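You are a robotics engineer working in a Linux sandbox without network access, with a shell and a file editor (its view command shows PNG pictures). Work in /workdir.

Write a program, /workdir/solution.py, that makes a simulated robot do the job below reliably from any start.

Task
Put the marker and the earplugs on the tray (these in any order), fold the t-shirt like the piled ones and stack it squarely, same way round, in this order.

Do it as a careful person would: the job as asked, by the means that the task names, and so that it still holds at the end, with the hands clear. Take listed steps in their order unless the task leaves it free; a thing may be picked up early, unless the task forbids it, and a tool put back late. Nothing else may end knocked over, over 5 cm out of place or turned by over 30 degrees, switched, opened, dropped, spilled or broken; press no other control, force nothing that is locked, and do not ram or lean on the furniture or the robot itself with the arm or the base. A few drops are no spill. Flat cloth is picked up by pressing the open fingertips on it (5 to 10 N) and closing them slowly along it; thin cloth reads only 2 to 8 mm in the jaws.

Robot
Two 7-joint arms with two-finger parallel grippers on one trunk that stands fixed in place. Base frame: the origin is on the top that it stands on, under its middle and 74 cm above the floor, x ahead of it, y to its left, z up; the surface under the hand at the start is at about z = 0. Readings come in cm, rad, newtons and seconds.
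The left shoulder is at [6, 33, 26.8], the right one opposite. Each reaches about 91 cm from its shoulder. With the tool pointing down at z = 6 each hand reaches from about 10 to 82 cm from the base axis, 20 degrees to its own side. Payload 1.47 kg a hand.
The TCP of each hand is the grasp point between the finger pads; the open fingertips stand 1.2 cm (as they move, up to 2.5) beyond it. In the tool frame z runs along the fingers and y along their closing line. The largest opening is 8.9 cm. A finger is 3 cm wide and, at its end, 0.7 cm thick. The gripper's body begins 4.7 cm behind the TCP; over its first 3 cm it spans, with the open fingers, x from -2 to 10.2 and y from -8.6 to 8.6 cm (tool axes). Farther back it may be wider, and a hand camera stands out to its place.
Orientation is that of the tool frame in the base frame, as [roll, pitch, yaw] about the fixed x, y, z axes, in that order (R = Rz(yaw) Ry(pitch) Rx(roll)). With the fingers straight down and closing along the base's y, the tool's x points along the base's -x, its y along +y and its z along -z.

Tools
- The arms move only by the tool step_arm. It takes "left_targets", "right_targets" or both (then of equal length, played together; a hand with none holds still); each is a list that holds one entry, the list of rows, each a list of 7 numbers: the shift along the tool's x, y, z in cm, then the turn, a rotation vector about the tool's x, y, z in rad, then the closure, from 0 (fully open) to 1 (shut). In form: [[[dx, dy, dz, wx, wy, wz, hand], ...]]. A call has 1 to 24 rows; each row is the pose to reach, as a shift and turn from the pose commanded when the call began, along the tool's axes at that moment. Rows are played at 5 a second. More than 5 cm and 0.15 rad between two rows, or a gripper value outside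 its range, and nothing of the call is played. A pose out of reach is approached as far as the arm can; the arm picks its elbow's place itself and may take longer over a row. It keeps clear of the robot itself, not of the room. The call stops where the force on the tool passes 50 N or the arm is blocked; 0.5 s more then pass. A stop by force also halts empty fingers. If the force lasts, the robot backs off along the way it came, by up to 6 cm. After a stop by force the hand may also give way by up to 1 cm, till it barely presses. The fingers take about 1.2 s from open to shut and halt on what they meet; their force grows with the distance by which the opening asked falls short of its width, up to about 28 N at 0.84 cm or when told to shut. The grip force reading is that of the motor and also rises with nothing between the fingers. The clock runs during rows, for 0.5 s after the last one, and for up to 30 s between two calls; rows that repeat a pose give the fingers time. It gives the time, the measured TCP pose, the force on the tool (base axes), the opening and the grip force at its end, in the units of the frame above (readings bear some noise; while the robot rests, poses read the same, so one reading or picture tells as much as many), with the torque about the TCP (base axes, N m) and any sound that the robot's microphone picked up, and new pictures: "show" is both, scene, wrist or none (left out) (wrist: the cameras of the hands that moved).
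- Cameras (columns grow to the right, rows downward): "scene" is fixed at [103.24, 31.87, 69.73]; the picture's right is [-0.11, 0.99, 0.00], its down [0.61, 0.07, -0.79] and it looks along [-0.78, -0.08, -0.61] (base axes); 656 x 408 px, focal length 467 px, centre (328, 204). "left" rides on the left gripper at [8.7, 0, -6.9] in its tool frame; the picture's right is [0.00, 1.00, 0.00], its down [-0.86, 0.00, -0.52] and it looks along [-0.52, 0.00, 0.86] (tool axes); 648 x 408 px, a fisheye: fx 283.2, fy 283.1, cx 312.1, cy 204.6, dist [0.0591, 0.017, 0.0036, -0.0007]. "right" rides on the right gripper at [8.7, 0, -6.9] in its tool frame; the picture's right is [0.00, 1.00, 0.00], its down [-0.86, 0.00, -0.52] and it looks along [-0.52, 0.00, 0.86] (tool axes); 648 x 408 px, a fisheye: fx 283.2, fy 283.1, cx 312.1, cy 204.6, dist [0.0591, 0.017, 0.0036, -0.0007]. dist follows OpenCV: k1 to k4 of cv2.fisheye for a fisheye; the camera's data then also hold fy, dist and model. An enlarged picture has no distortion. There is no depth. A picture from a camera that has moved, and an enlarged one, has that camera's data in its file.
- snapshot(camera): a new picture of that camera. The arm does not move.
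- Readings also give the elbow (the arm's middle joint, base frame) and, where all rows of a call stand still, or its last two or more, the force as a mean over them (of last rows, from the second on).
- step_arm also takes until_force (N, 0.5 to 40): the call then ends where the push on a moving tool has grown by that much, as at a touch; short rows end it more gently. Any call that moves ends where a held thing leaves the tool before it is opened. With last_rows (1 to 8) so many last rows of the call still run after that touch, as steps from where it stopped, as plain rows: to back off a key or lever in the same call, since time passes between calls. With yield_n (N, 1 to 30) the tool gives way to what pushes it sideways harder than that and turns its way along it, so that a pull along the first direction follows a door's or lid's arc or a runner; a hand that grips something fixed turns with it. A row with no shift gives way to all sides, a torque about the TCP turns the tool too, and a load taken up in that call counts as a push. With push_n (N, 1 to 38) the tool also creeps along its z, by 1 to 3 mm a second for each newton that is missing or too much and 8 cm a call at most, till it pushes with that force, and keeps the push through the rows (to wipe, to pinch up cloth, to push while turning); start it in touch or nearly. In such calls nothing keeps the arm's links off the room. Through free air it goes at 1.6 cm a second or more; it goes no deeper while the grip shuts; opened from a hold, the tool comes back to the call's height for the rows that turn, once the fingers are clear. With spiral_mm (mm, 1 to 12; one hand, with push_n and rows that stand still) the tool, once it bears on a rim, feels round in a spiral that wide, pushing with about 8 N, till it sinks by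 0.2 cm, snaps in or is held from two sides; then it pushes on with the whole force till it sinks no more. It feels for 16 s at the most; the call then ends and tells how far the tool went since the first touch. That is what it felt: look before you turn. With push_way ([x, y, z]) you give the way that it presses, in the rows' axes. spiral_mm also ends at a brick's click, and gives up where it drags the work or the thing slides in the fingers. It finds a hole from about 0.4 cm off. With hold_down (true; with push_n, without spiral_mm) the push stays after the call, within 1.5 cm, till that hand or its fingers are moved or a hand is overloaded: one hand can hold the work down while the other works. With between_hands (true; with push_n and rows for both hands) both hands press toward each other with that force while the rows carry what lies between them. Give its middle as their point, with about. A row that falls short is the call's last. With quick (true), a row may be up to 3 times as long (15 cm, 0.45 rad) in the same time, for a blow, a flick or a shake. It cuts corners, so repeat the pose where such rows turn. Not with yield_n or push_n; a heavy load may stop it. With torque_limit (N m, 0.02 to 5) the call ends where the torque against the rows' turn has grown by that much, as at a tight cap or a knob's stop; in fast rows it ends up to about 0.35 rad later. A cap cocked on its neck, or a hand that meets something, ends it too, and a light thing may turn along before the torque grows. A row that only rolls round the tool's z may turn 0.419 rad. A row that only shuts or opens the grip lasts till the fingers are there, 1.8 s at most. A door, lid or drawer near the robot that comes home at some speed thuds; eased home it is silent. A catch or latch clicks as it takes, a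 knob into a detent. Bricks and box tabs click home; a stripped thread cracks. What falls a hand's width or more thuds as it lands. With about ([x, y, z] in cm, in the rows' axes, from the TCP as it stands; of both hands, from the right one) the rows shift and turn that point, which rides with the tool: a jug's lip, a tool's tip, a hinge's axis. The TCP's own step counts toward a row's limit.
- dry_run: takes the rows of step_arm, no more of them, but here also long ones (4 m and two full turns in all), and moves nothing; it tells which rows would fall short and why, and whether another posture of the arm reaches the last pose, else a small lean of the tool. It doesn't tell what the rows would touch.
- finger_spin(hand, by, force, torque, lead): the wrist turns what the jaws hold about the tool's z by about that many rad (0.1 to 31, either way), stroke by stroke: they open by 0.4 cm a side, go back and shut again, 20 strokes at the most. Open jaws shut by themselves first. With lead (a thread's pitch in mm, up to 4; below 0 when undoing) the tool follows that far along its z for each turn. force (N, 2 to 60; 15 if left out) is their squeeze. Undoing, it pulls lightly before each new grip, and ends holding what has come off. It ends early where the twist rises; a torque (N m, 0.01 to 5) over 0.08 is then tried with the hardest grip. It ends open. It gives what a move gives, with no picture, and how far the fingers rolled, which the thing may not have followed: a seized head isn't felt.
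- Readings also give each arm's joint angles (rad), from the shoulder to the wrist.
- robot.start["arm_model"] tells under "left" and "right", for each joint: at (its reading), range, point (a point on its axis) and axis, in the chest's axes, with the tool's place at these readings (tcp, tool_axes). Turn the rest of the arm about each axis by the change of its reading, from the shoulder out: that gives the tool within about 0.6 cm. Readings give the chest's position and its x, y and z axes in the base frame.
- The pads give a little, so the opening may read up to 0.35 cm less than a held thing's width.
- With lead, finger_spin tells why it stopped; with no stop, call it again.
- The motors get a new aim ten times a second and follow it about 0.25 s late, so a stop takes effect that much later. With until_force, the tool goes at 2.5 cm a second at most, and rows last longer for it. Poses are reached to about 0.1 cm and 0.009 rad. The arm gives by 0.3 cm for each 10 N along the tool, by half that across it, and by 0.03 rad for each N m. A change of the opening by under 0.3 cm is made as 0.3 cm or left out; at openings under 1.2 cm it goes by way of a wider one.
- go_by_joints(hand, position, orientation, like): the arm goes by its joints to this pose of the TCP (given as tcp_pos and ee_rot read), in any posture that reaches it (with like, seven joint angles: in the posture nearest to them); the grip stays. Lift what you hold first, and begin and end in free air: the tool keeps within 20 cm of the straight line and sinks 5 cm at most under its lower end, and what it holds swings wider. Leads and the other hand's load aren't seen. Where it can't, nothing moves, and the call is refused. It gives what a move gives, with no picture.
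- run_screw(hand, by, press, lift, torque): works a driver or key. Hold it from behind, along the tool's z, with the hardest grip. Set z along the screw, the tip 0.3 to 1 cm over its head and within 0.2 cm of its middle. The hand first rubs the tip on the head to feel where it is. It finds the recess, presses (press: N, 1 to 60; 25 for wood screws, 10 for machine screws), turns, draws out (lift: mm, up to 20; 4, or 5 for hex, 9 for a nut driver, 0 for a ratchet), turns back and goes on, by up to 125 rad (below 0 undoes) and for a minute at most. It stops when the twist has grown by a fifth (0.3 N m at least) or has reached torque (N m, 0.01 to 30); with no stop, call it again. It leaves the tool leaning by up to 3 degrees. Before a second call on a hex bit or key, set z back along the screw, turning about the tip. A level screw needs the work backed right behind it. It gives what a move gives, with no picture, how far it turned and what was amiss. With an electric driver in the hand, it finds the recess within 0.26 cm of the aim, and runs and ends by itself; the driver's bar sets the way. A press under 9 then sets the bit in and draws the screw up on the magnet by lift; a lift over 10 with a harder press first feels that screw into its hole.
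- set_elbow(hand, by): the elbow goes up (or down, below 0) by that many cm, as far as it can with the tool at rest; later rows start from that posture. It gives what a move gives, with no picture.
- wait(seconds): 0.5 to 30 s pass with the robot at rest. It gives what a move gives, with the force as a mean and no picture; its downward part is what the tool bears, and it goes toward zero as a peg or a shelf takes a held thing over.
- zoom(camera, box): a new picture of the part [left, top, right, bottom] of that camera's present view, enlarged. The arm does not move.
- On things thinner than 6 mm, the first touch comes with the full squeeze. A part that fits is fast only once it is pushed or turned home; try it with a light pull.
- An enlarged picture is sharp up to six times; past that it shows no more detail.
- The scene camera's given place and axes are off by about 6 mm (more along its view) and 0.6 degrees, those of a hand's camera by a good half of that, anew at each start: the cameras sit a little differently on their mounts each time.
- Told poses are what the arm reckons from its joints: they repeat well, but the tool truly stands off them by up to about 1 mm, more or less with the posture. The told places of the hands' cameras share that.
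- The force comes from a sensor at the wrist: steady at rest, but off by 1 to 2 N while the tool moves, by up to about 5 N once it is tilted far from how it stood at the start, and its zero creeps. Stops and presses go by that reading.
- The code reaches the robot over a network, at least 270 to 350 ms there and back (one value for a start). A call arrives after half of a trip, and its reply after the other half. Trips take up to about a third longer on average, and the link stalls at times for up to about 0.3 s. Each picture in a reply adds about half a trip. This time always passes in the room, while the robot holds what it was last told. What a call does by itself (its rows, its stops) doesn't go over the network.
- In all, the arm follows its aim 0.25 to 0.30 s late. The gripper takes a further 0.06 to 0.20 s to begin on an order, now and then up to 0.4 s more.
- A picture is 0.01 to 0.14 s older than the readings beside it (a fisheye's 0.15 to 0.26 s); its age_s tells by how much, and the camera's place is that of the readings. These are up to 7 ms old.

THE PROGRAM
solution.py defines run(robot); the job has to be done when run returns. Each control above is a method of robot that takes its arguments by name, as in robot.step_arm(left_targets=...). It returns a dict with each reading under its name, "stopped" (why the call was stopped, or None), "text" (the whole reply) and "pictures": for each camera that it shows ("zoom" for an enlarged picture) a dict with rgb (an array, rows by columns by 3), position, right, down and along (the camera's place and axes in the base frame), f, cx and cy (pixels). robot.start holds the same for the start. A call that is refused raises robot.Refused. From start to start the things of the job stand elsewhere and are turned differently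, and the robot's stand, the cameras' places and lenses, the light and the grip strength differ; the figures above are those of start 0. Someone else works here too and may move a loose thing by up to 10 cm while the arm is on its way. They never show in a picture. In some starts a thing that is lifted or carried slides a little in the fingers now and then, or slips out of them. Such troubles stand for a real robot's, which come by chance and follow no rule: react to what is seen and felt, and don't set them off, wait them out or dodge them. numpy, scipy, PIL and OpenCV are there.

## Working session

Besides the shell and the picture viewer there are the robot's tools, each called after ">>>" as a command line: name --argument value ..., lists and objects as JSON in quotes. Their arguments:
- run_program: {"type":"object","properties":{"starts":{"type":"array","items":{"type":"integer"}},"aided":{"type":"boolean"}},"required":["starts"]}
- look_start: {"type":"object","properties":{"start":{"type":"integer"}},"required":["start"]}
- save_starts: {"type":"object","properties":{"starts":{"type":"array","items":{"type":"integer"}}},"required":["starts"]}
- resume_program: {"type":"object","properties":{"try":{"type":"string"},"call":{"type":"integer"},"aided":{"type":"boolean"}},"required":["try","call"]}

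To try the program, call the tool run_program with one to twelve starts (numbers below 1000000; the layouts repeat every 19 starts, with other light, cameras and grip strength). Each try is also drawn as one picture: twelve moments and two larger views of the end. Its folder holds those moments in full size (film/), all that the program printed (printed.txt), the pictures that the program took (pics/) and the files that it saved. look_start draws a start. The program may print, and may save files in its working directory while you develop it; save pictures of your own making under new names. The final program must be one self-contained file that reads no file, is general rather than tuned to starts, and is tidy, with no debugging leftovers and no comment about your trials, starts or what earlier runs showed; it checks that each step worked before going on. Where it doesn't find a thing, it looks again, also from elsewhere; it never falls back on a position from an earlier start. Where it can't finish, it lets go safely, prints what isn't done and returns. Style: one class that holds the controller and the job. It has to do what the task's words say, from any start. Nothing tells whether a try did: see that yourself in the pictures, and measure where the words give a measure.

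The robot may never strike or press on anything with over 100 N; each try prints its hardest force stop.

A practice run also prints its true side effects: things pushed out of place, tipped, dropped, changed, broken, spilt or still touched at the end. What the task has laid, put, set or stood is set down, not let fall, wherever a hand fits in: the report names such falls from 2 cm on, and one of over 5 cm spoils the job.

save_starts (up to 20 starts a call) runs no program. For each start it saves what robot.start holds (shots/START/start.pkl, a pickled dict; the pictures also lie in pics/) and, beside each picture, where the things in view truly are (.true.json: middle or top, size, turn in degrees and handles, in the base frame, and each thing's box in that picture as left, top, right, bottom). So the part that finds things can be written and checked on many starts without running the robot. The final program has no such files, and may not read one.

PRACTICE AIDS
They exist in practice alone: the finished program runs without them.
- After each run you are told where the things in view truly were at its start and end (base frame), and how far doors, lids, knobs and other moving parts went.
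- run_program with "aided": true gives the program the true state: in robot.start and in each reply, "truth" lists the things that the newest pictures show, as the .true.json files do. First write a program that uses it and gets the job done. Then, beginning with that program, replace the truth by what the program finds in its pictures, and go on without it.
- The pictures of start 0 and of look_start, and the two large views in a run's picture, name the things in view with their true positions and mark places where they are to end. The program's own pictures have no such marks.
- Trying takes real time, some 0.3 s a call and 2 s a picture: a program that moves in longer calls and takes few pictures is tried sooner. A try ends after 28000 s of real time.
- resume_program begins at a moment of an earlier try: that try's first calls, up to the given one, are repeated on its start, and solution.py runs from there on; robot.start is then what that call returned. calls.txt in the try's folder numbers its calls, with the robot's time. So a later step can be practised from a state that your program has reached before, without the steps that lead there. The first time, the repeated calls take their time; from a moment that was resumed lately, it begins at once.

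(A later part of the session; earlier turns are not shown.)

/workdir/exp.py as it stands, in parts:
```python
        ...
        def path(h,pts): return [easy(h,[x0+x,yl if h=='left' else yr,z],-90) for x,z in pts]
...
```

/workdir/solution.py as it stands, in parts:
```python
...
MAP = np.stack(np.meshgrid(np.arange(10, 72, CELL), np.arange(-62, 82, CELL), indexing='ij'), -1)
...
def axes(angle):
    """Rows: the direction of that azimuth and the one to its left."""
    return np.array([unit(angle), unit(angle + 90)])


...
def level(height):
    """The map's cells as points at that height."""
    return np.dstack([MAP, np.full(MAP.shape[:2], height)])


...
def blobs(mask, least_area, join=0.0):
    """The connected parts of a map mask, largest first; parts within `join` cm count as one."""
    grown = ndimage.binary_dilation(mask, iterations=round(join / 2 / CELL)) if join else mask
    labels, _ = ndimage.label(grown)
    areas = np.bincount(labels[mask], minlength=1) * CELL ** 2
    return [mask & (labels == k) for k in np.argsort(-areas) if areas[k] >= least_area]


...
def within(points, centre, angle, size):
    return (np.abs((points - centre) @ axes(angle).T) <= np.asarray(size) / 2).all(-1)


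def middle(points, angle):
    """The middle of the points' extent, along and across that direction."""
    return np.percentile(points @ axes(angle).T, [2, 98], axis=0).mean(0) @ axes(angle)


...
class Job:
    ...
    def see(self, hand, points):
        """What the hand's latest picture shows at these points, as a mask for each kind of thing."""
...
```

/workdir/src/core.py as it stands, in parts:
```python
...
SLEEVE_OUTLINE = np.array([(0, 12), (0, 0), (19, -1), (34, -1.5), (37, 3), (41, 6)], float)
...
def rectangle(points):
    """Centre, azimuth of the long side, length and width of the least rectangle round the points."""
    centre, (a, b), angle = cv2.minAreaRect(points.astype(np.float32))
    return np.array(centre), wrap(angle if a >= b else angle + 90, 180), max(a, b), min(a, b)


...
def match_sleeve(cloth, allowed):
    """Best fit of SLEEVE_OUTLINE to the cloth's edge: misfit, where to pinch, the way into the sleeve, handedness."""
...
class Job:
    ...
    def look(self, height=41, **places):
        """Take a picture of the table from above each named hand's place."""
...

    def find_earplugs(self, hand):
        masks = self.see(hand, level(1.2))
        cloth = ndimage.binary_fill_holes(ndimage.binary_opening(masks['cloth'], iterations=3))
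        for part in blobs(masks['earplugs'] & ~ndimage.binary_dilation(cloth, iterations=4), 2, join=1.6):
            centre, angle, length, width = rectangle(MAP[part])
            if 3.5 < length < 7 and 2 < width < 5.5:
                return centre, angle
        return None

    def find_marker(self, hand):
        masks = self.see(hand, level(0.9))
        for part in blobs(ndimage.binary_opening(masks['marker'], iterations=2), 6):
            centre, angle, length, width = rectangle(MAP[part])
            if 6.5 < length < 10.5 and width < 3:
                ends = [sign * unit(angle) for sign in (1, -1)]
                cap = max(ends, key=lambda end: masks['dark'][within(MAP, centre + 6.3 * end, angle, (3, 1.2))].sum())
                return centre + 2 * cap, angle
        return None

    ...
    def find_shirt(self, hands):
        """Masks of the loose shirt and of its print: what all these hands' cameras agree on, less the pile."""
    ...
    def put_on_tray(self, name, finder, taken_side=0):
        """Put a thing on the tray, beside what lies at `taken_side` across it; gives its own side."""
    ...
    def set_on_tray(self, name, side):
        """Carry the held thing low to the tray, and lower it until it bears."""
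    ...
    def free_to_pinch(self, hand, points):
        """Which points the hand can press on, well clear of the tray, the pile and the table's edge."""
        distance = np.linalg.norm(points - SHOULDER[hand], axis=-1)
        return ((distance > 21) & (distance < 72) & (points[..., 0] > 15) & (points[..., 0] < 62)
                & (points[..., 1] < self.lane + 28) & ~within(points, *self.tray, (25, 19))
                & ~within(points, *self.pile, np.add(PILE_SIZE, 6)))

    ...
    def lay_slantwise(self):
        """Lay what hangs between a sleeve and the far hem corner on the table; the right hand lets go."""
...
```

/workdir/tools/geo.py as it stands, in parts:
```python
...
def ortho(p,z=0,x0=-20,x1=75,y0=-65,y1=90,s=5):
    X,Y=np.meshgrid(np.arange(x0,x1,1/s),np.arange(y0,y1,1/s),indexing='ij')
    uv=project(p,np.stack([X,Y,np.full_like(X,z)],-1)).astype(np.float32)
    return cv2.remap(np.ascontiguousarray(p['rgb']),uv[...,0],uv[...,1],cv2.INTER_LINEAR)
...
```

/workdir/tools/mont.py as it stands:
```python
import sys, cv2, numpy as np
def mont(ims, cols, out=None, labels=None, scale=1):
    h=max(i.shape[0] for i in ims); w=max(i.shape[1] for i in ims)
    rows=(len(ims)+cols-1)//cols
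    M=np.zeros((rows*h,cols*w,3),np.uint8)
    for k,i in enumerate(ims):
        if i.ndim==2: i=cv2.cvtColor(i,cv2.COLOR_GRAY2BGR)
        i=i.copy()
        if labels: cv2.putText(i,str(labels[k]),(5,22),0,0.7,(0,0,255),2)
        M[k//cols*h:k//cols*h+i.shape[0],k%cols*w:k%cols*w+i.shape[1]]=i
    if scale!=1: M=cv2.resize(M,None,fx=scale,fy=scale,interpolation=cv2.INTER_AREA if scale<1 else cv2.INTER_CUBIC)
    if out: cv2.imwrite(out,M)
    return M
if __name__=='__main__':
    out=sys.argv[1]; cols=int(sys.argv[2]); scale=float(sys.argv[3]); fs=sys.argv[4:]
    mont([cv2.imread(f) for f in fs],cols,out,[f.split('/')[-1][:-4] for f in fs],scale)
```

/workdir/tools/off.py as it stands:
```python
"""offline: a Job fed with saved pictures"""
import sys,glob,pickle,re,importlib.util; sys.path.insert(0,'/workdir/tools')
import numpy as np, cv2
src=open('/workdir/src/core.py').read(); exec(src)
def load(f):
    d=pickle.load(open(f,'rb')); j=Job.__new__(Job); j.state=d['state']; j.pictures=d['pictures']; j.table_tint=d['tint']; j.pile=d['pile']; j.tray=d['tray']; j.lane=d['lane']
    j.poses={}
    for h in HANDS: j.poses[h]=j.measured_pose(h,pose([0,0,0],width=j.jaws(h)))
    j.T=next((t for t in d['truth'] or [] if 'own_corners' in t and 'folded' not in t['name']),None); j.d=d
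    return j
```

View /workdir/view/a.png

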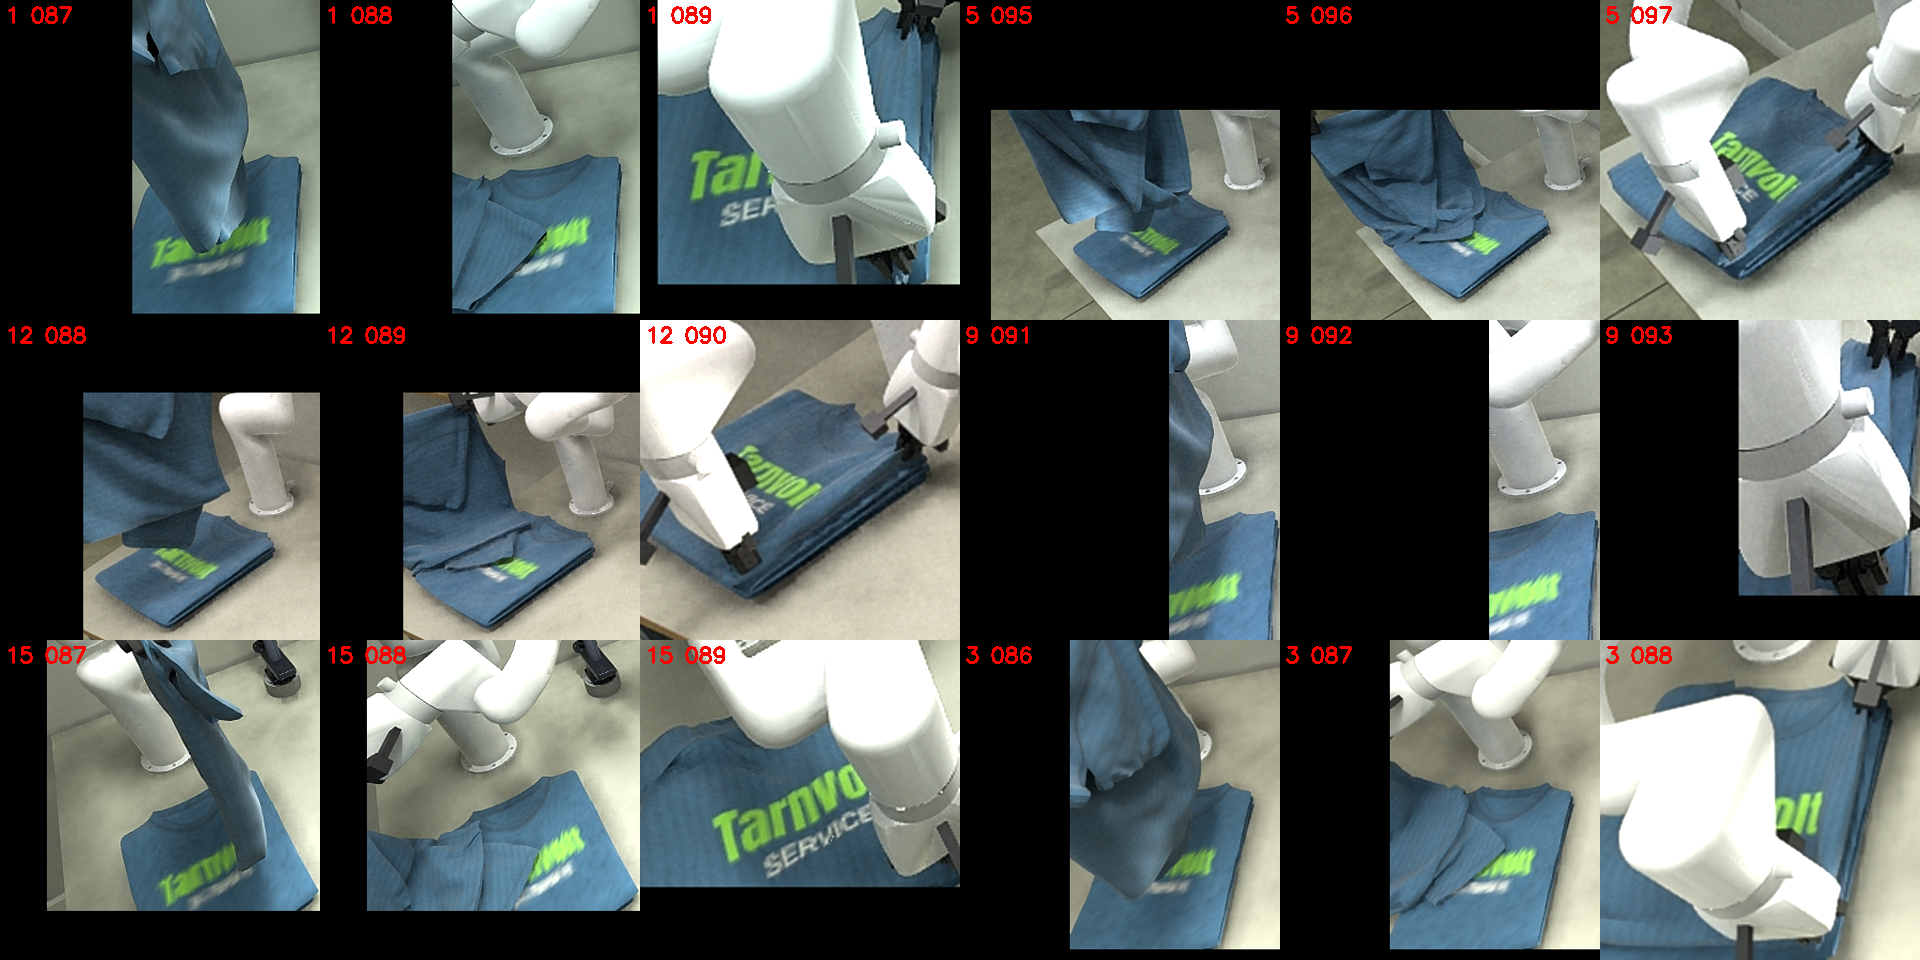

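```bash
cd /workdir && grep -nE -A2 "^SWEEP|^SIDE_FOLD" runs/013_start0/solution.py | cut -c1-170; grep -n "stations = " runs/013_start0/solution.py; grep -n -A14 "def sweep_poses" runs/013_start0/solution.py; python3 - <<'E'
import sys; sys.path.insert(0,'/workdir/tools')
from off import *
for k in (1,5,6,7,9,15):
    f=sorted(glob.glob(f'/workdir/runs/014_start{k}/*.pkl'))
    j=load(f[0]); j.table_tint=dict(load(f[3]).table_tint)
    P=[t for t in j.d['truth'] if 'folded' in t['name'] and t['centre'][2]>2][0]
    c,a=np.array(P['centre'][:2]),P['yaw']-90
    m=j.see('right',level(3.9)); s=[b for b in blobs(ndimage.binary_fill_holes(m['cloth']|m['print']),300) if within(MAP[b].mean(0),c,a,(10,10))][0]
    al,ac=((MAP[s]-c)@axes(a).T).T
    far=[round(float(ac[abs(al-x)<.5].min()),1) for x in (-6,0,6,12,15)]; near=[round(float(ac[abs(al-x)<.5].max()),1) for x in (-6,0,15)]
    fold=[round(float(al[abs(ac-y)<.5].max()),1) for y in (-11,0,11)]; top=[round(float(al[abs(ac-y)<.5].min()),1) for y in (-11,-7.5,0,7.5,11)]
    L=MAP[blobs(m['print']&s,20,2)[0]]; pm=(middle(L,a)-c)@axes(a).T
    print(k,far,near,fold,top,pm.round(1))
E
```

```text
35:SIDE_FOLD = 12.0                  # from the shirt's middle line to where its side is taken
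36-PILE_TOP = 4.0
37-PILE_SIZE = (37.0, 28.5)
--
40:SWEEP = {'left': [(2, 57, 65), (7, 52, 65), (19.5, 40, 70), (31, 28, 72), (17, 16.5, 50), (3, 5.5, 33), (0.3, 3.8, 30)],
41-         'right': [(2, 57, 42), (13, 46, 22), (24, 38, 12), (36, 27, 10), (19.5, 16.5, 0), (3, 5.5, 0), (0.3, 3.8, 0)]}
42-PARKED = (48, -30, 32)            # the right hand, while the left works alone
688:        stations = {'left': 7.5 - length / 2, 'right': length / 2 - 2.5}
698:    def sweep_poses(self, stations, stop):
699-        """Both hands' poses at one stop of the sweep; they stay as far apart as they took the shirt."""
700-        centre, angle = self.pile
701-        holds = {hand: np.array([stations[hand], SIDE_FOLD - SWEEP[hand][stop][0], SWEEP[hand][stop][1]]) for hand in HANDS}
702-        span = holds['right'] - holds['left']
703-        holds['right'][0] = holds['left'][0] + np.sqrt(span[0] ** 2 - span[1] ** 2 - span[2] ** 2)
704-        goals = {}
705-        for hand, hold in holds.items():
706-            point = [*(centre + hold[:2] @ axes(angle)), hold[2] + PILE_TOP]
707-            goal = pose(point, angle, SWEEP[hand][stop][2], radial(hand, point))
708-            goals[hand] = changed(goal, by=[0, 0, -2] - 2 * rotation(goal).apply([0, 0, 1]))
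709-        return goals
710-
711-    def lay_on_pile(self, stations):
712-        """Hang the shirt by its side line and sweep it over the pile and back, so both sides go under."""
1 [-13.5, -13.3, -13.1, -13.4, -13.6] [13.9, 13.8, 13.7] [17.7, 18.2, 17.8] [-9.2, -9.5, -10.2, -10.8, -11.1] [2.  0.1]
5 [-13.4, -13.1, -13.1, -13.5, -13.7] [13.8, 13.6, 13.6] [17.5, 17.9, 17.6] [-14.3, -15.2, -13.8, -12.7, -12.1] [1.9 0.2]
6 [-13.4, -13.3, -13.4, -13.7, -13.7] [13.8, 13.5, 13.6] [17.0, 17.5, 17.1] [-14.7, -14.4, -12.3, -10.1, -9.1] [1.5 0.2]
7 [-13.0, -12.8, -12.6, -13.0, -13.1] [14.2, 14.2, 14.1] [17.5, 18.1, 17.7] [-14.3, -16.0, -15.1, -15.9, -14.7] [2.1 0.6]
9 [-13.6, -13.4, -13.0, -13.2, -13.5] [13.4, 13.4, 13.5] [17.9, 18.1, 17.9] [-13.9, -15.6, -13.5, -13.3, -13.1] [ 2.2 -0.1]
15 [-13.9, -13.7, -13.5, -13.9, -14.1] [13.5, 13.5, 13.3] [17.8, 18.2, 18.0] [-14.8, -15.2, -14.8, -14.8, -14.8] [ 2.  -0.2]
```

```bash
cd /workdir && ls runs/014_start1/film; python3 - <<'E'
import cv2,glob,sys
sys.path.insert(0,'/workdir/tools')
im=cv2.imread('/workdir/runs/014_start5/film.png'); print(im.shape)
for f in sorted(glob.glob('/workdir/runs/014_start5/film/*')): print(f,cv2.imread(f).shape)
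E
for k in 0 1 2 3 4 5 6 7 9 12 15 18; do echo -n "$k: "; grep -E "= find_marker|= find_earplugs|= pick" runs/014_start$k/log.txt | sed 's/ *= //; s/find_//' | tr '\n' ';' | cut -c1-330; echo; done
```

```text
00_0s.png
01_19s.png
02_44s.png
03_62s.png
04_87s.png
05_107s.png
06_126s.png
07_152s.png
08_174s.png
09_192s.png
10_222s.png
11_235s.png
(1000, 1280, 3)
/workdir/runs/014_start5/film/00_0s.png (400, 640, 3)
/workdir/runs/014_start5/film/01_23s.png (400, 640, 3)
/workdir/runs/014_start5/film/02_48s.png (400, 640, 3)
/workdir/runs/014_start5/film/03_72s.png (400, 640, 3)
/workdir/runs/014_start5/film/04_89s.png (400, 640, 3)
/workdir/runs/014_start5/film/05_108s.png (400, 640, 3)
/workdir/runs/014_start5/film/06_133s.png (400, 640, 3)
/workdir/runs/014_start5/film/07_162s.png (400, 640, 3)
/workdir/runs/014_start5/film/08_190s.png (400, 640, 3)
/workdir/runs/014_start5/film/09_217s.png (400, 640, 3)
/workdir/runs/014_start5/film/10_246s.png (400, 640, 3)
/workdir/runs/014_start5/film/11_264s.png (400, 640, 3)
0: earplugs ([51.1, 23.7], -90.00);earplugs ([52.2, 23.2], -90.00);pick True;earplugs ([49.03, 55.61], 38.66);marker ([50.0, 0.17], -60.26);marker ([50.76, -0.21], -60.26);pick True;marker ([46.49, 59.09], 38.66);

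1: earplugs ([48.67, 28.45], -11.31);earplugs ([48.47, 28.43], -11.31);pick True;earplugs ([44.56, 58.42], 18.43);marker ([49.6, 2.2], -87.95);marker ([49.69, 2.9], -88.26);pick True;marker ([43.44, 62.26], 19.09);

2: earplugs ([35.6, 22.7], 45.00);earplugs ([35.41, 22.02], 49.40);pick False;earplugs ([52.95, 25.83], -56.31);earplugs ([53.21, 25.84], -56.31);pick True;earplugs ([45.24, 53.55], -48.37);marker ([48.49, 2.7], 87.27);marker ([48.42, 3.1], 87.40);pick True;marker ([48.79, 55.67], -50.19);

3: earplugs ([48.8, 25.4], 0.00);earplugs ([48.5, 25.5], 0.00);pick True;earplugs ([53.2, 49.7], 56.31);marker ([48.7, -5.2], 0.00);marker ([48.1, -4.98], -2.29);pick True;marker ([49.91, 52.24], 54.46);

4: earplugs ([51.9, 28.4], 0.00);earplugs ([51.76, 28.37], -7.13);pick True;earplugs ([47.16, 45.5], -37.88);marker ([51.86, -8.1], -35.54);marker ([51.79, -8.21], -35.54);pick True;marker ([49.51, 49.01], -37.57);

5: earplugs ([48.4, 29.2], -18.43);earplugs ([48.23, 29.29], -18.43);pick True;earplugs ([47.49, 64.65], 66.80);marker ([46.8, -1.89], -3.58);marker ([46.8, -1.71], -3.37);pick True;marker ([43.77, 66.34], 68.20);

6: earplugs ([51.62, 34.14], 36.87);earplugs ([51.31, 34.06], 36.87);pick True;earplugs ([45.23, 63.95], -33.69);marker ([54.39, 1.88], -35.54);marker ([54.23, 1.79], -35.31);pick True;marker ([47.68, 67.42], -34.22);

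7: earplugs ([57.47, 21.24], -38.66);earplugs ([57.42, 21.46], -37.87);pick True;earplugs ([49.42, 62.3], -78.69);marker ([49.81, 0.9], -4.76);marker ([49.83, 0.92], -4.76);pick True;marker ([53.57, 63.05], -78.69);

9: earplugs ([57.66, 29.53], -16.70);earplugs ([57.3, 29.4], -18.43);pick True;earplugs ([45.6, 60.0], 0.00);marker ([48.56, 1.27], 47.29);marker ([48.37, 1.46], 47.29);pick True;marker ([45.8, 64.1], 0.00);

12: earplugs ([53.88, 27.12], -74.05);earplugs ([53.9, 27.18], -74.74);pick True;earplugs ([51.1, 54.1], 18.43);marker ([53.1, 1.1], 0.00);marker ([52.7, 0.8], 0.00);pick True;marker ([49.93, 58.24], 17.10);

15: earplugs ([53.23, 26.11], 9.46);earplugs ([52.95, 26.29], 9.46);pick True;earplugs ([46.33, 49.03], -15.26);marker ([56.41, -2.81], -26.57);marker ([55.65, -2.23], -26.57);pick True;marker ([46.97, 53.26], -16.26);

18: earplugs ([54.91, 20.25], 66.80);earplugs ([54.24, 20.28], 65.56);pick True;earplugs ([49.67, 57.92], -75.96);marker ([48.67, 0.41], -6.58);marker ([48.19, 0.57], -6.84);pick True;marker ([53.75, 59.75], -75.07);
```

```bash
cd /workdir && ls runs/014_start2/*.pkl | head -5; python3 - <<'E'
import sys; sys.path.insert(0,'/workdir/tools')
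from off import *
from mont import mont
fs=sorted(glob.glob('/workdir/runs/014_start2/*.pkl')); ims=[]
tint=load(fs[4]).table_tint
for f in fs[1:3]:
    j=load(f); j.table_tint=tint
    ims.append(j.pictures['left']['rgb'][:,:,::-1])
    m=j.see('left',level(1.2)); im=np.zeros(m['cloth'].shape+(3,),np.uint8); im[m['cloth']]=(200,100,0); im[m['earplugs']]=(0,255,0); im[m['print']]=(255,255,255); im[~m['seen']]=60
    ims.append(cv2.resize(im[:204,250:574],None,fx=2,fy=2,interpolation=0))
e=cv2.imread('/workdir/runs/014_start5/film.png')[600:]
a=mont(ims,2); cv2.imwrite('/workdir/view/a.png',np.vstack([a[:,:1280],e]))
E
```

```text
runs/014_start2/001_survey.look.pkl
runs/014_start2/002_put_on_tray.look.pkl
runs/014_start2/003_put_on_tray.pick.pkl
runs/014_start2/009_put_on_tray.look.pkl
runs/014_start2/010_put_on_tray.pick.pkl
```

View /workdir/view/a.png

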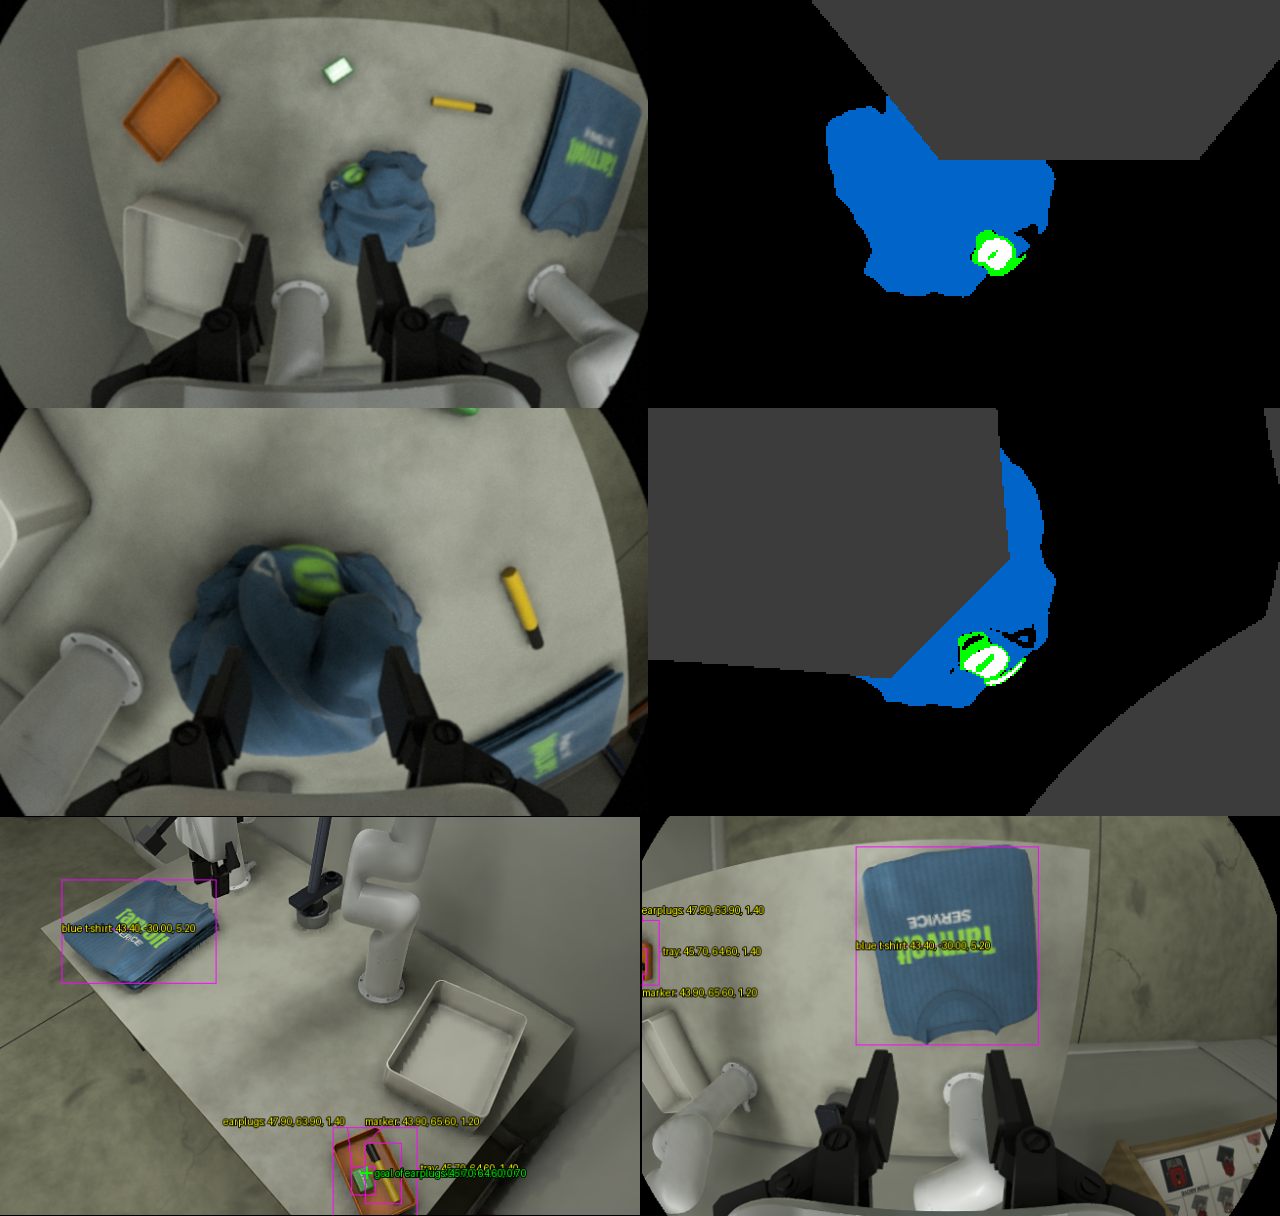

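```bash
cd /workdir && python3 - <<'E'
p='src/core.py'; s=open(p).read()
old=s[s.index("    def find_earplugs(self, hand):"):s.index("    def find_marker(self, hand):")]
new='''    def find_earplugs(self, hand):
        """The small green box; green that is set about with cloth is the shirts' print."""
        masks = self.see(hand, level(1.2))
        cloth = ndimage.binary_opening(masks['cloth'], iterations=3)
        for part in blobs(masks['earplugs'] & ~ndimage.binary_dilation(cloth, iterations=4), 2, join=1.6):
            centre, angle, length, width = rectangle(MAP[part])
            around = within(MAP, centre, angle, (length + 6, width + 6)) & masks['seen']
            if 3.5 < length < 7 and 2 < width < 5.5 and cloth[around].mean() < 0.2:
                return centre, angle
        return None

'''
s=s.replace(old,new); open(p,'w').write(s)
E
python3 - <<'E'
import sys; sys.path.insert(0,'/workdir/tools')
from off import *
n=0;bad=0
for d in sorted(glob.glob('/workdir/runs/01[134]_start*')):
    fs=sorted(glob.glob(d+'/*put_on_tray.*.pkl')+glob.glob(d+'/*set_on_tray.look.pkl'))
    for f in fs:
        j=load(f)
        if 'left' not in j.pictures or 'left' not in j.table_tint: continue
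        T=[t for t in j.d['truth'] if t['name']=='earplugs']
        r=j.find_earplugs('left'); n+=1
        if r is None and T and 'look' in f: print(f[14:],'miss',T[0]['centre'])
        if r is not None and (not T or np.linalg.norm(r[0]-T[0]['centre'][:2])>1.6): print(f[14:],'false',r,T and T[0]['centre'])
print(n)
E
cat > tools/slv.py <<'E'
import sys; sys.path.insert(0,'/workdir/tools')
from off import *
from mont import mont
import geo
ims=[];L=[]
for k in sys.argv[2].split(','):
  for f in sorted(glob.glob(f'/workdir/runs/{sys.argv[1]}_start{k}/*lay_slantwise.look.pkl')):
    j=load(f); shirt,letters=j.find_shirt(['right'])
    r=match_sleeve(shirt,j.free_to_pinch('left',MAP)|j.free_to_pinch('right',MAP))
    s=5; x0,y0=15,j.lane-40
    im=np.ascontiguousarray(geo.ortho(j.pictures['right'],0.5,x0,70,y0,y0+75,s)[:,:,::-1]); P=lambda p:(int((p[1]-y0)*s),int((p[0]-x0)*s))
    cv2.circle(im,P(r[1]),4,(0,0,255),1)
    if j.T:
        for c,nm in zip(j.T['own_corners']+[j.T['neck']],('h0','h1','s0','s1','N')):
            if c[2]<8: cv2.putText(im,nm,P(c),0,0.45,(0,255,255)); cv2.circle(im,P(c),2,(0,255,255),-1)
    ims.append(im[:274,:374]); L.append(f'{k} {r[0]:.2f} {r[3]} {letters.sum()*.04:.0f}')
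mont(ims,4,'/workdir/view/a.png',L,1)
E
python3 tools/slv.py 014 0,1,2,3,4,5,6,7,9,15,18
```

```text
011_start1/008_set_on_tray.look.pkl miss [41.5, 30.0, 39.3]
011_start1/010_set_on_tray.look.pkl miss [41.5, 30.1, 39.3]
011_start1/012_set_on_tray.look.pkl miss [41.5, 30.0, 39.3]
011_start15/014_put_on_tray.pick.pkl false (array([44.9023056 , 52.20845795]), -15.255073547363281) [45.3, 49.1, 1.4]
011_start18/008_set_on_tray.look.pkl miss [41.1, 30.0, 39.2]
011_start18/010_set_on_tray.look.pkl miss [41.2, 30.0, 39.3]
011_start18/012_set_on_tray.look.pkl miss [41.2, 30.0, 39.3]
013_start1/015_set_on_tray.look.pkl miss [41.4, 30.1, 39.3]
013_start1/017_set_on_tray.look.pkl miss [41.4, 30.1, 39.2]
013_start15/014_put_on_tray.pick.pkl false (array([44.79615021, 52.31922531]), -15.255195617675781) [45.4, 48.9, 1.4]
013_start18/008_set_on_tray.look.pkl miss [41.2, 30.0, 39.2]
013_start18/010_set_on_tray.look.pkl miss [41.2, 30.0, 39.2]
013_start18/012_set_on_tray.look.pkl miss [41.2, 30.0, 39.3]
014_start1/009_set_on_tray.look.pkl miss [41.3, 30.1, 39.2]
014_start1/011_set_on_tray.look.pkl miss [41.3, 30.0, 39.2]
014_start1/013_set_on_tray.look.pkl miss [41.3, 30.0, 39.2]
014_start15/014_put_on_tray.pick.pkl false (array([44.92353058, 52.29411697]), -14.036308288574219) [45.4, 48.9, 1.4]
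014_start18/008_set_on_tray.look.pkl miss [41.1, 30.0, 39.2]
014_start18/010_set_on_tray.look.pkl miss [41.1, 30.0, 39.2]
014_start18/012_set_on_tray.look.pkl miss [41.1, 30.0, 39.2]
373
```

View /workdir/view/a.png

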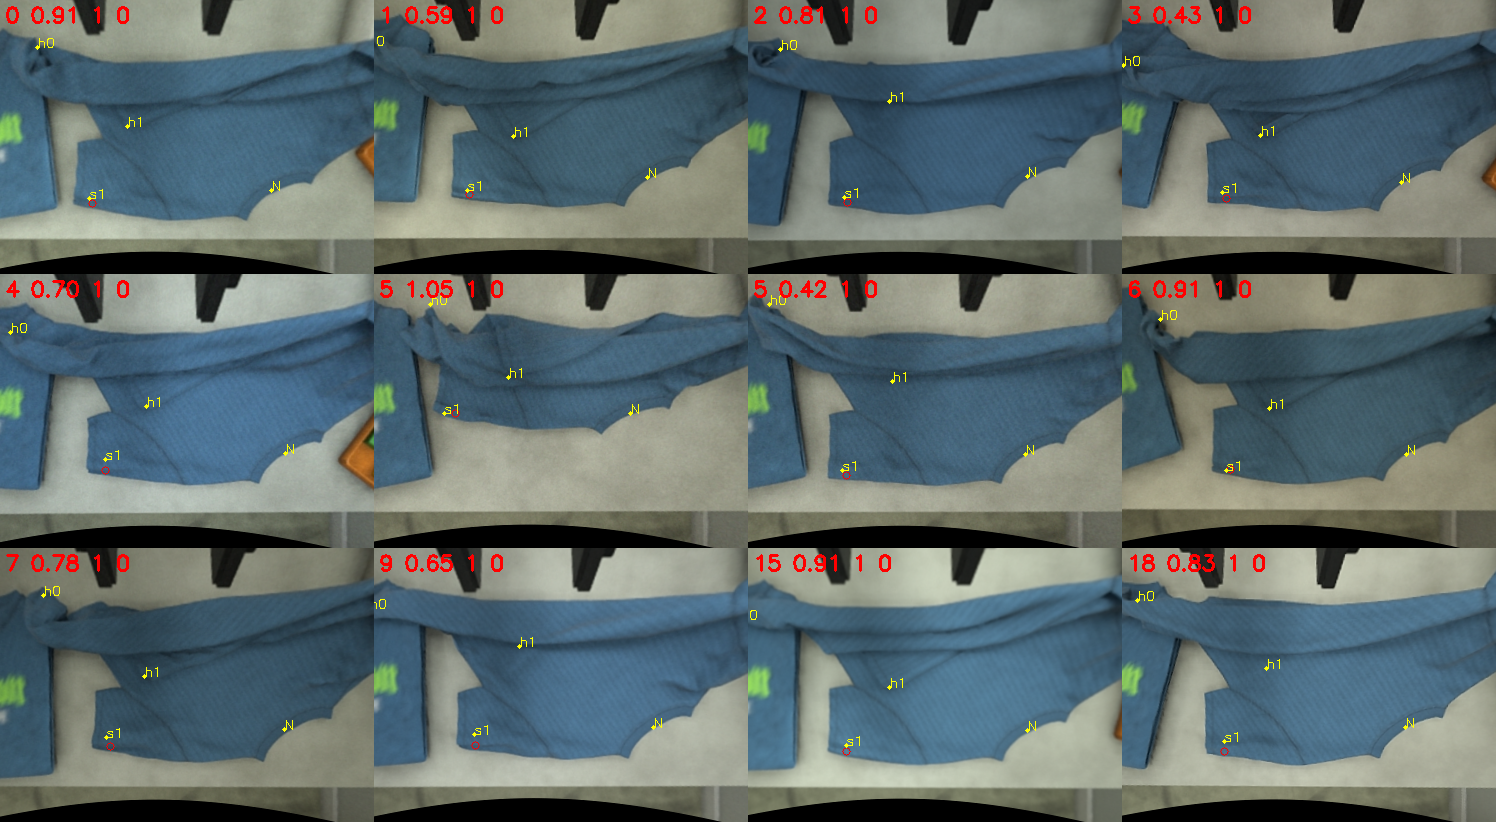

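```bash
cd /workdir && cat > /tmp/t.py <<'E'
import sys; sys.path.insert(0,'/workdir/tools')
import off
from off import *
base=off.SLEEVE_OUTLINE.copy()
def bent(b,l=0):
    o=base.copy(); o[3:]=(o[3:]-o[2]+[l,0])@axes(b)+o[2]; return o
data=[]
for f in sorted(glob.glob('/workdir/runs/01[234]_start*/*lay_slantwise.look.pkl')):
    j=load(f)
    try: shirt,letters=j.find_shirt(['right'])
    except RuntimeError: continue
    al=j.free_to_pinch('left',MAP)|j.free_to_pinch('right',MAP); out=[]
    for b in (0,4,7):
        off.SLEEVE_OUTLINE=bent(b); r=match_sleeve(shirt,al)
        d=min(np.linalg.norm(r[1]-np.array(c[:2])) for c in j.T['own_corners'][2:])
        out.append(f'{r[0]:.2f}/{d:.0f}/{r[3]}')
    print(f[14:30],*out,flush=True)
print(bent(4).round(1),bent(7).round(1))
E
python3 /tmp/t.py
```

```text
012_start0/043_l 0.38/2/1 0.41/2/1 0.42/2/1
012_start0/079_l 1.29/28/-1 1.22/3/1 1.04/3/1
012_start1/049_l 1.17/29/1 1.16/29/1 1.17/29/1
012_start1/064_l 0.80/1/1 0.59/1/1 0.64/1/1
012_start12/046_ 0.87/2/1 0.99/2/1 0.99/2/1
012_start12/076_ 1.45/3/-1 1.56/3/-1 1.60/3/-1
012_start15/048_ 0.88/1/1 0.71/1/1 0.63/1/1
012_start15/082_ 1.50/2/-1 1.57/2/-1 1.65/2/-1
012_start18/052_ 0.70/1/1 0.59/1/1 0.52/1/1
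012_start18/086_ 1.14/3/1 0.91/3/1 0.85/3/1
012_start2/053_l 1.19/19/-1 1.25/19/-1 1.23/25/1
012_start2/068_l 1.37/27/1 1.29/27/1 1.26/27/1
012_start3/051_l 1.11/2/1 1.10/2/1 1.21/2/1
012_start3/063_l 0.66/3/1 0.55/3/1 0.43/3/1
012_start4/046_l 1.23/25/1 1.25/25/1 1.27/25/1
012_start4/061_l 1.12/4/1 1.12/4/1 1.17/4/1
012_start5/060_l 0.83/1/1 0.76/1/1 0.65/1/1
012_start5/095_l 1.48/21/1 1.35/21/1 1.32/21/1
012_start6/047_l 1.07/27/1 0.99/27/1 1.07/27/1
012_start6/065_l 0.96/24/1 1.15/24/1 1.16/24/1
012_start7/045_l 1.13/1/1 1.05/1/1 0.94/1/1
012_start7/060_l 1.30/13/-1 1.35/2/1 1.33/2/1
012_start9/046_l 1.20/25/1 1.14/25/1 1.15/25/1
012_start9/061_l 0.62/1/1 0.53/1/1 0.46/1/1
013_start0/042_l 0.47/1/1 0.65/1/1 0.74/1/1
013_start1/054_l 0.56/1/1 0.54/1/1 0.44/1/1
013_start12/043_ 0.66/1/1 0.53/1/1 0.54/1/1
013_start15/047_ 0.40/2/1 0.50/2/1 0.78/2/1
013_start18/052_ 1.38/5/1 1.36/5/1 1.35/5/1
013_start18/064_ 1.03/3/1 1.12/3/1 1.16/3/1
013_start2/050_l 1.32/4/1 1.28/4/1 1.15/4/1
013_start2/062_l 1.11/2/1 0.92/2/1 0.80/2/1
013_start3/043_l 0.84/1/1 0.61/1/1 0.55/1/1
013_start4/043_l 0.73/2/1 0.70/2/1 0.51/2/1
013_start5/049_l 0.67/1/1 0.43/1/1 0.50/1/1
013_start6/044_l 0.79/1/1 0.50/1/1 0.53/1/1
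013_start7/050_l 0.62/1/1 0.50/1/1 0.50/1/1
013_start9/050_l 0.65/1/1 0.66/1/1 0.56/1/1
014_start0/046_l 0.91/1/1 0.93/1/1 0.84/1/1
014_start1/052_l 0.59/1/1 0.42/1/1 0.53/1/1
014_start12/051_ 0.85/1/1 0.67/1/1 0.64/1/1
014_start15/052_ 0.91/1/1 0.62/1/1 0.61/1/1
014_start18/064_ 0.83/2/1 0.82/2/1 0.68/2/1
014_start2/057_l 0.81/1/1 0.67/1/1 0.67/1/1
014_start3/051_l 0.43/1/1 0.45/1/1 0.47/1/1
014_start4/048_l 0.70/2/1 0.52/2/1 0.52/2/1
014_start5/046_l 1.05/2/1 1.14/2/1 1.15/2/1
014_start5/060_l 0.42/1/1 0.45/1/1 0.40/1/1
014_start6/050_l 0.91/1/1 0.73/1/1 0.71/1/1
014_start7/046_l 0.78/2/1 0.64/2/1 0.43/2/1
014_start9/056_l 0.65/2/1 0.57/2/1 0.57/2/1
[[ 0.  12. ]
 [ 0.   0. ]
 [19.  -1. ]
 [34.  -0.5]
 [36.7  4.2]
 [40.5  7.5]] [[ 0.  12. ]
 [ 0.   0. ]
 [19.  -1. ]
 [33.9  0.3]
 [36.4  5.2]
 [40.   8.6]]
```

```bash
cd /workdir && python3 - <<'E'
import sys; sys.path.insert(0,'/workdir/tools')
from off import *
from mont import mont
ims=[];L=[]
for k in (0,1,2,3,4,5,6,7,9,12,15,18):
  for n,f in enumerate(sorted(glob.glob(f'/workdir/runs/014_start{k}/*put_on_tray.set_on_tray.pkl'))):
    j=load(f); m=j.see('left',level(2.8)); e=within(MAP,*j.tray,(17,11))&m['seen']
    a,b=(m['tray']&~e).sum()/e.sum(), m['tray'][e].mean()
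    near=within(MAP,*j.tray,(40,34))
    print(k,f.split('/')[-1][:3],round(a,3),round((m['tray']&~e&near).sum()/e.sum(),3),round(b,2),int(e.sum()*.04),end=' | ')
    if (k,n) in((1,0),(18,0),(0,0)):
        ims.append(j.pictures['left']['rgb'][:,:,::-1]); im=np.zeros(e.shape+(3,),np.uint8); im[e]=(255,0,0); im[...,2][m['tray']]=255; im[~m['seen']]=60; ims.append(im[:,70:]); L+=[k,k]
  print()
mont(ims,2,'/workdir/view/a.png',L,0.8)
E
```

```text
0 007 0.008 0.0 0.89 99 | 0 018 0.008 0.008 0.64 108 | 
1 008 0.088 0.088 0.96 99 | 1 010 0.081 0.081 0.97 98 | 1 012 0.093 0.093 0.96 99 | 1 024 0.04 0.04 0.71 108 | 
2 014 0.023 0.023 0.9 97 | 2 025 0.024 0.024 0.63 107 | 
3 007 0.049 0.044 0.97 99 | 3 018 0.13 0.027 0.7 109 | 3 020 0.115 0.028 0.7 107 | 3 022 0.117 0.026 0.7 109 | 
4 007 0.028 0.028 0.9 100 | 4 018 0.022 0.022 0.66 108 | 
5 007 0.034 0.034 1.0 98 | 5 018 0.041 0.041 0.71 107 | 
6 007 0.072 0.072 0.86 99 | 6 018 0.067 0.067 0.58 107 | 
7 007 0.086 0.086 0.97 98 | 7 018 0.083 0.083 0.73 107 | 
9 007 0.063 0.063 0.94 98 | 9 018 0.032 0.032 0.68 108 | 
12 008 0.015 0.015 0.97 98 | 12 019 0.005 0.005 0.74 108 | 
15 007 0.054 0.054 0.99 100 | 15 018 0.095 0.095 0.72 107 | 15 022 0.106 0.106 0.72 109 | 15 024 0.072 0.072 0.73 109 | 
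18 007 0.098 0.098 0.92 99 | 18 009 0.094 0.094 0.92 99 | 18 011 0.099 0.099 0.92 99 | 18 023 0.166 0.166 0.69 107 | 18 025 0.169 0.169 0.68 106 | 18 027 0.164 0.164 0.68 106 | 
```

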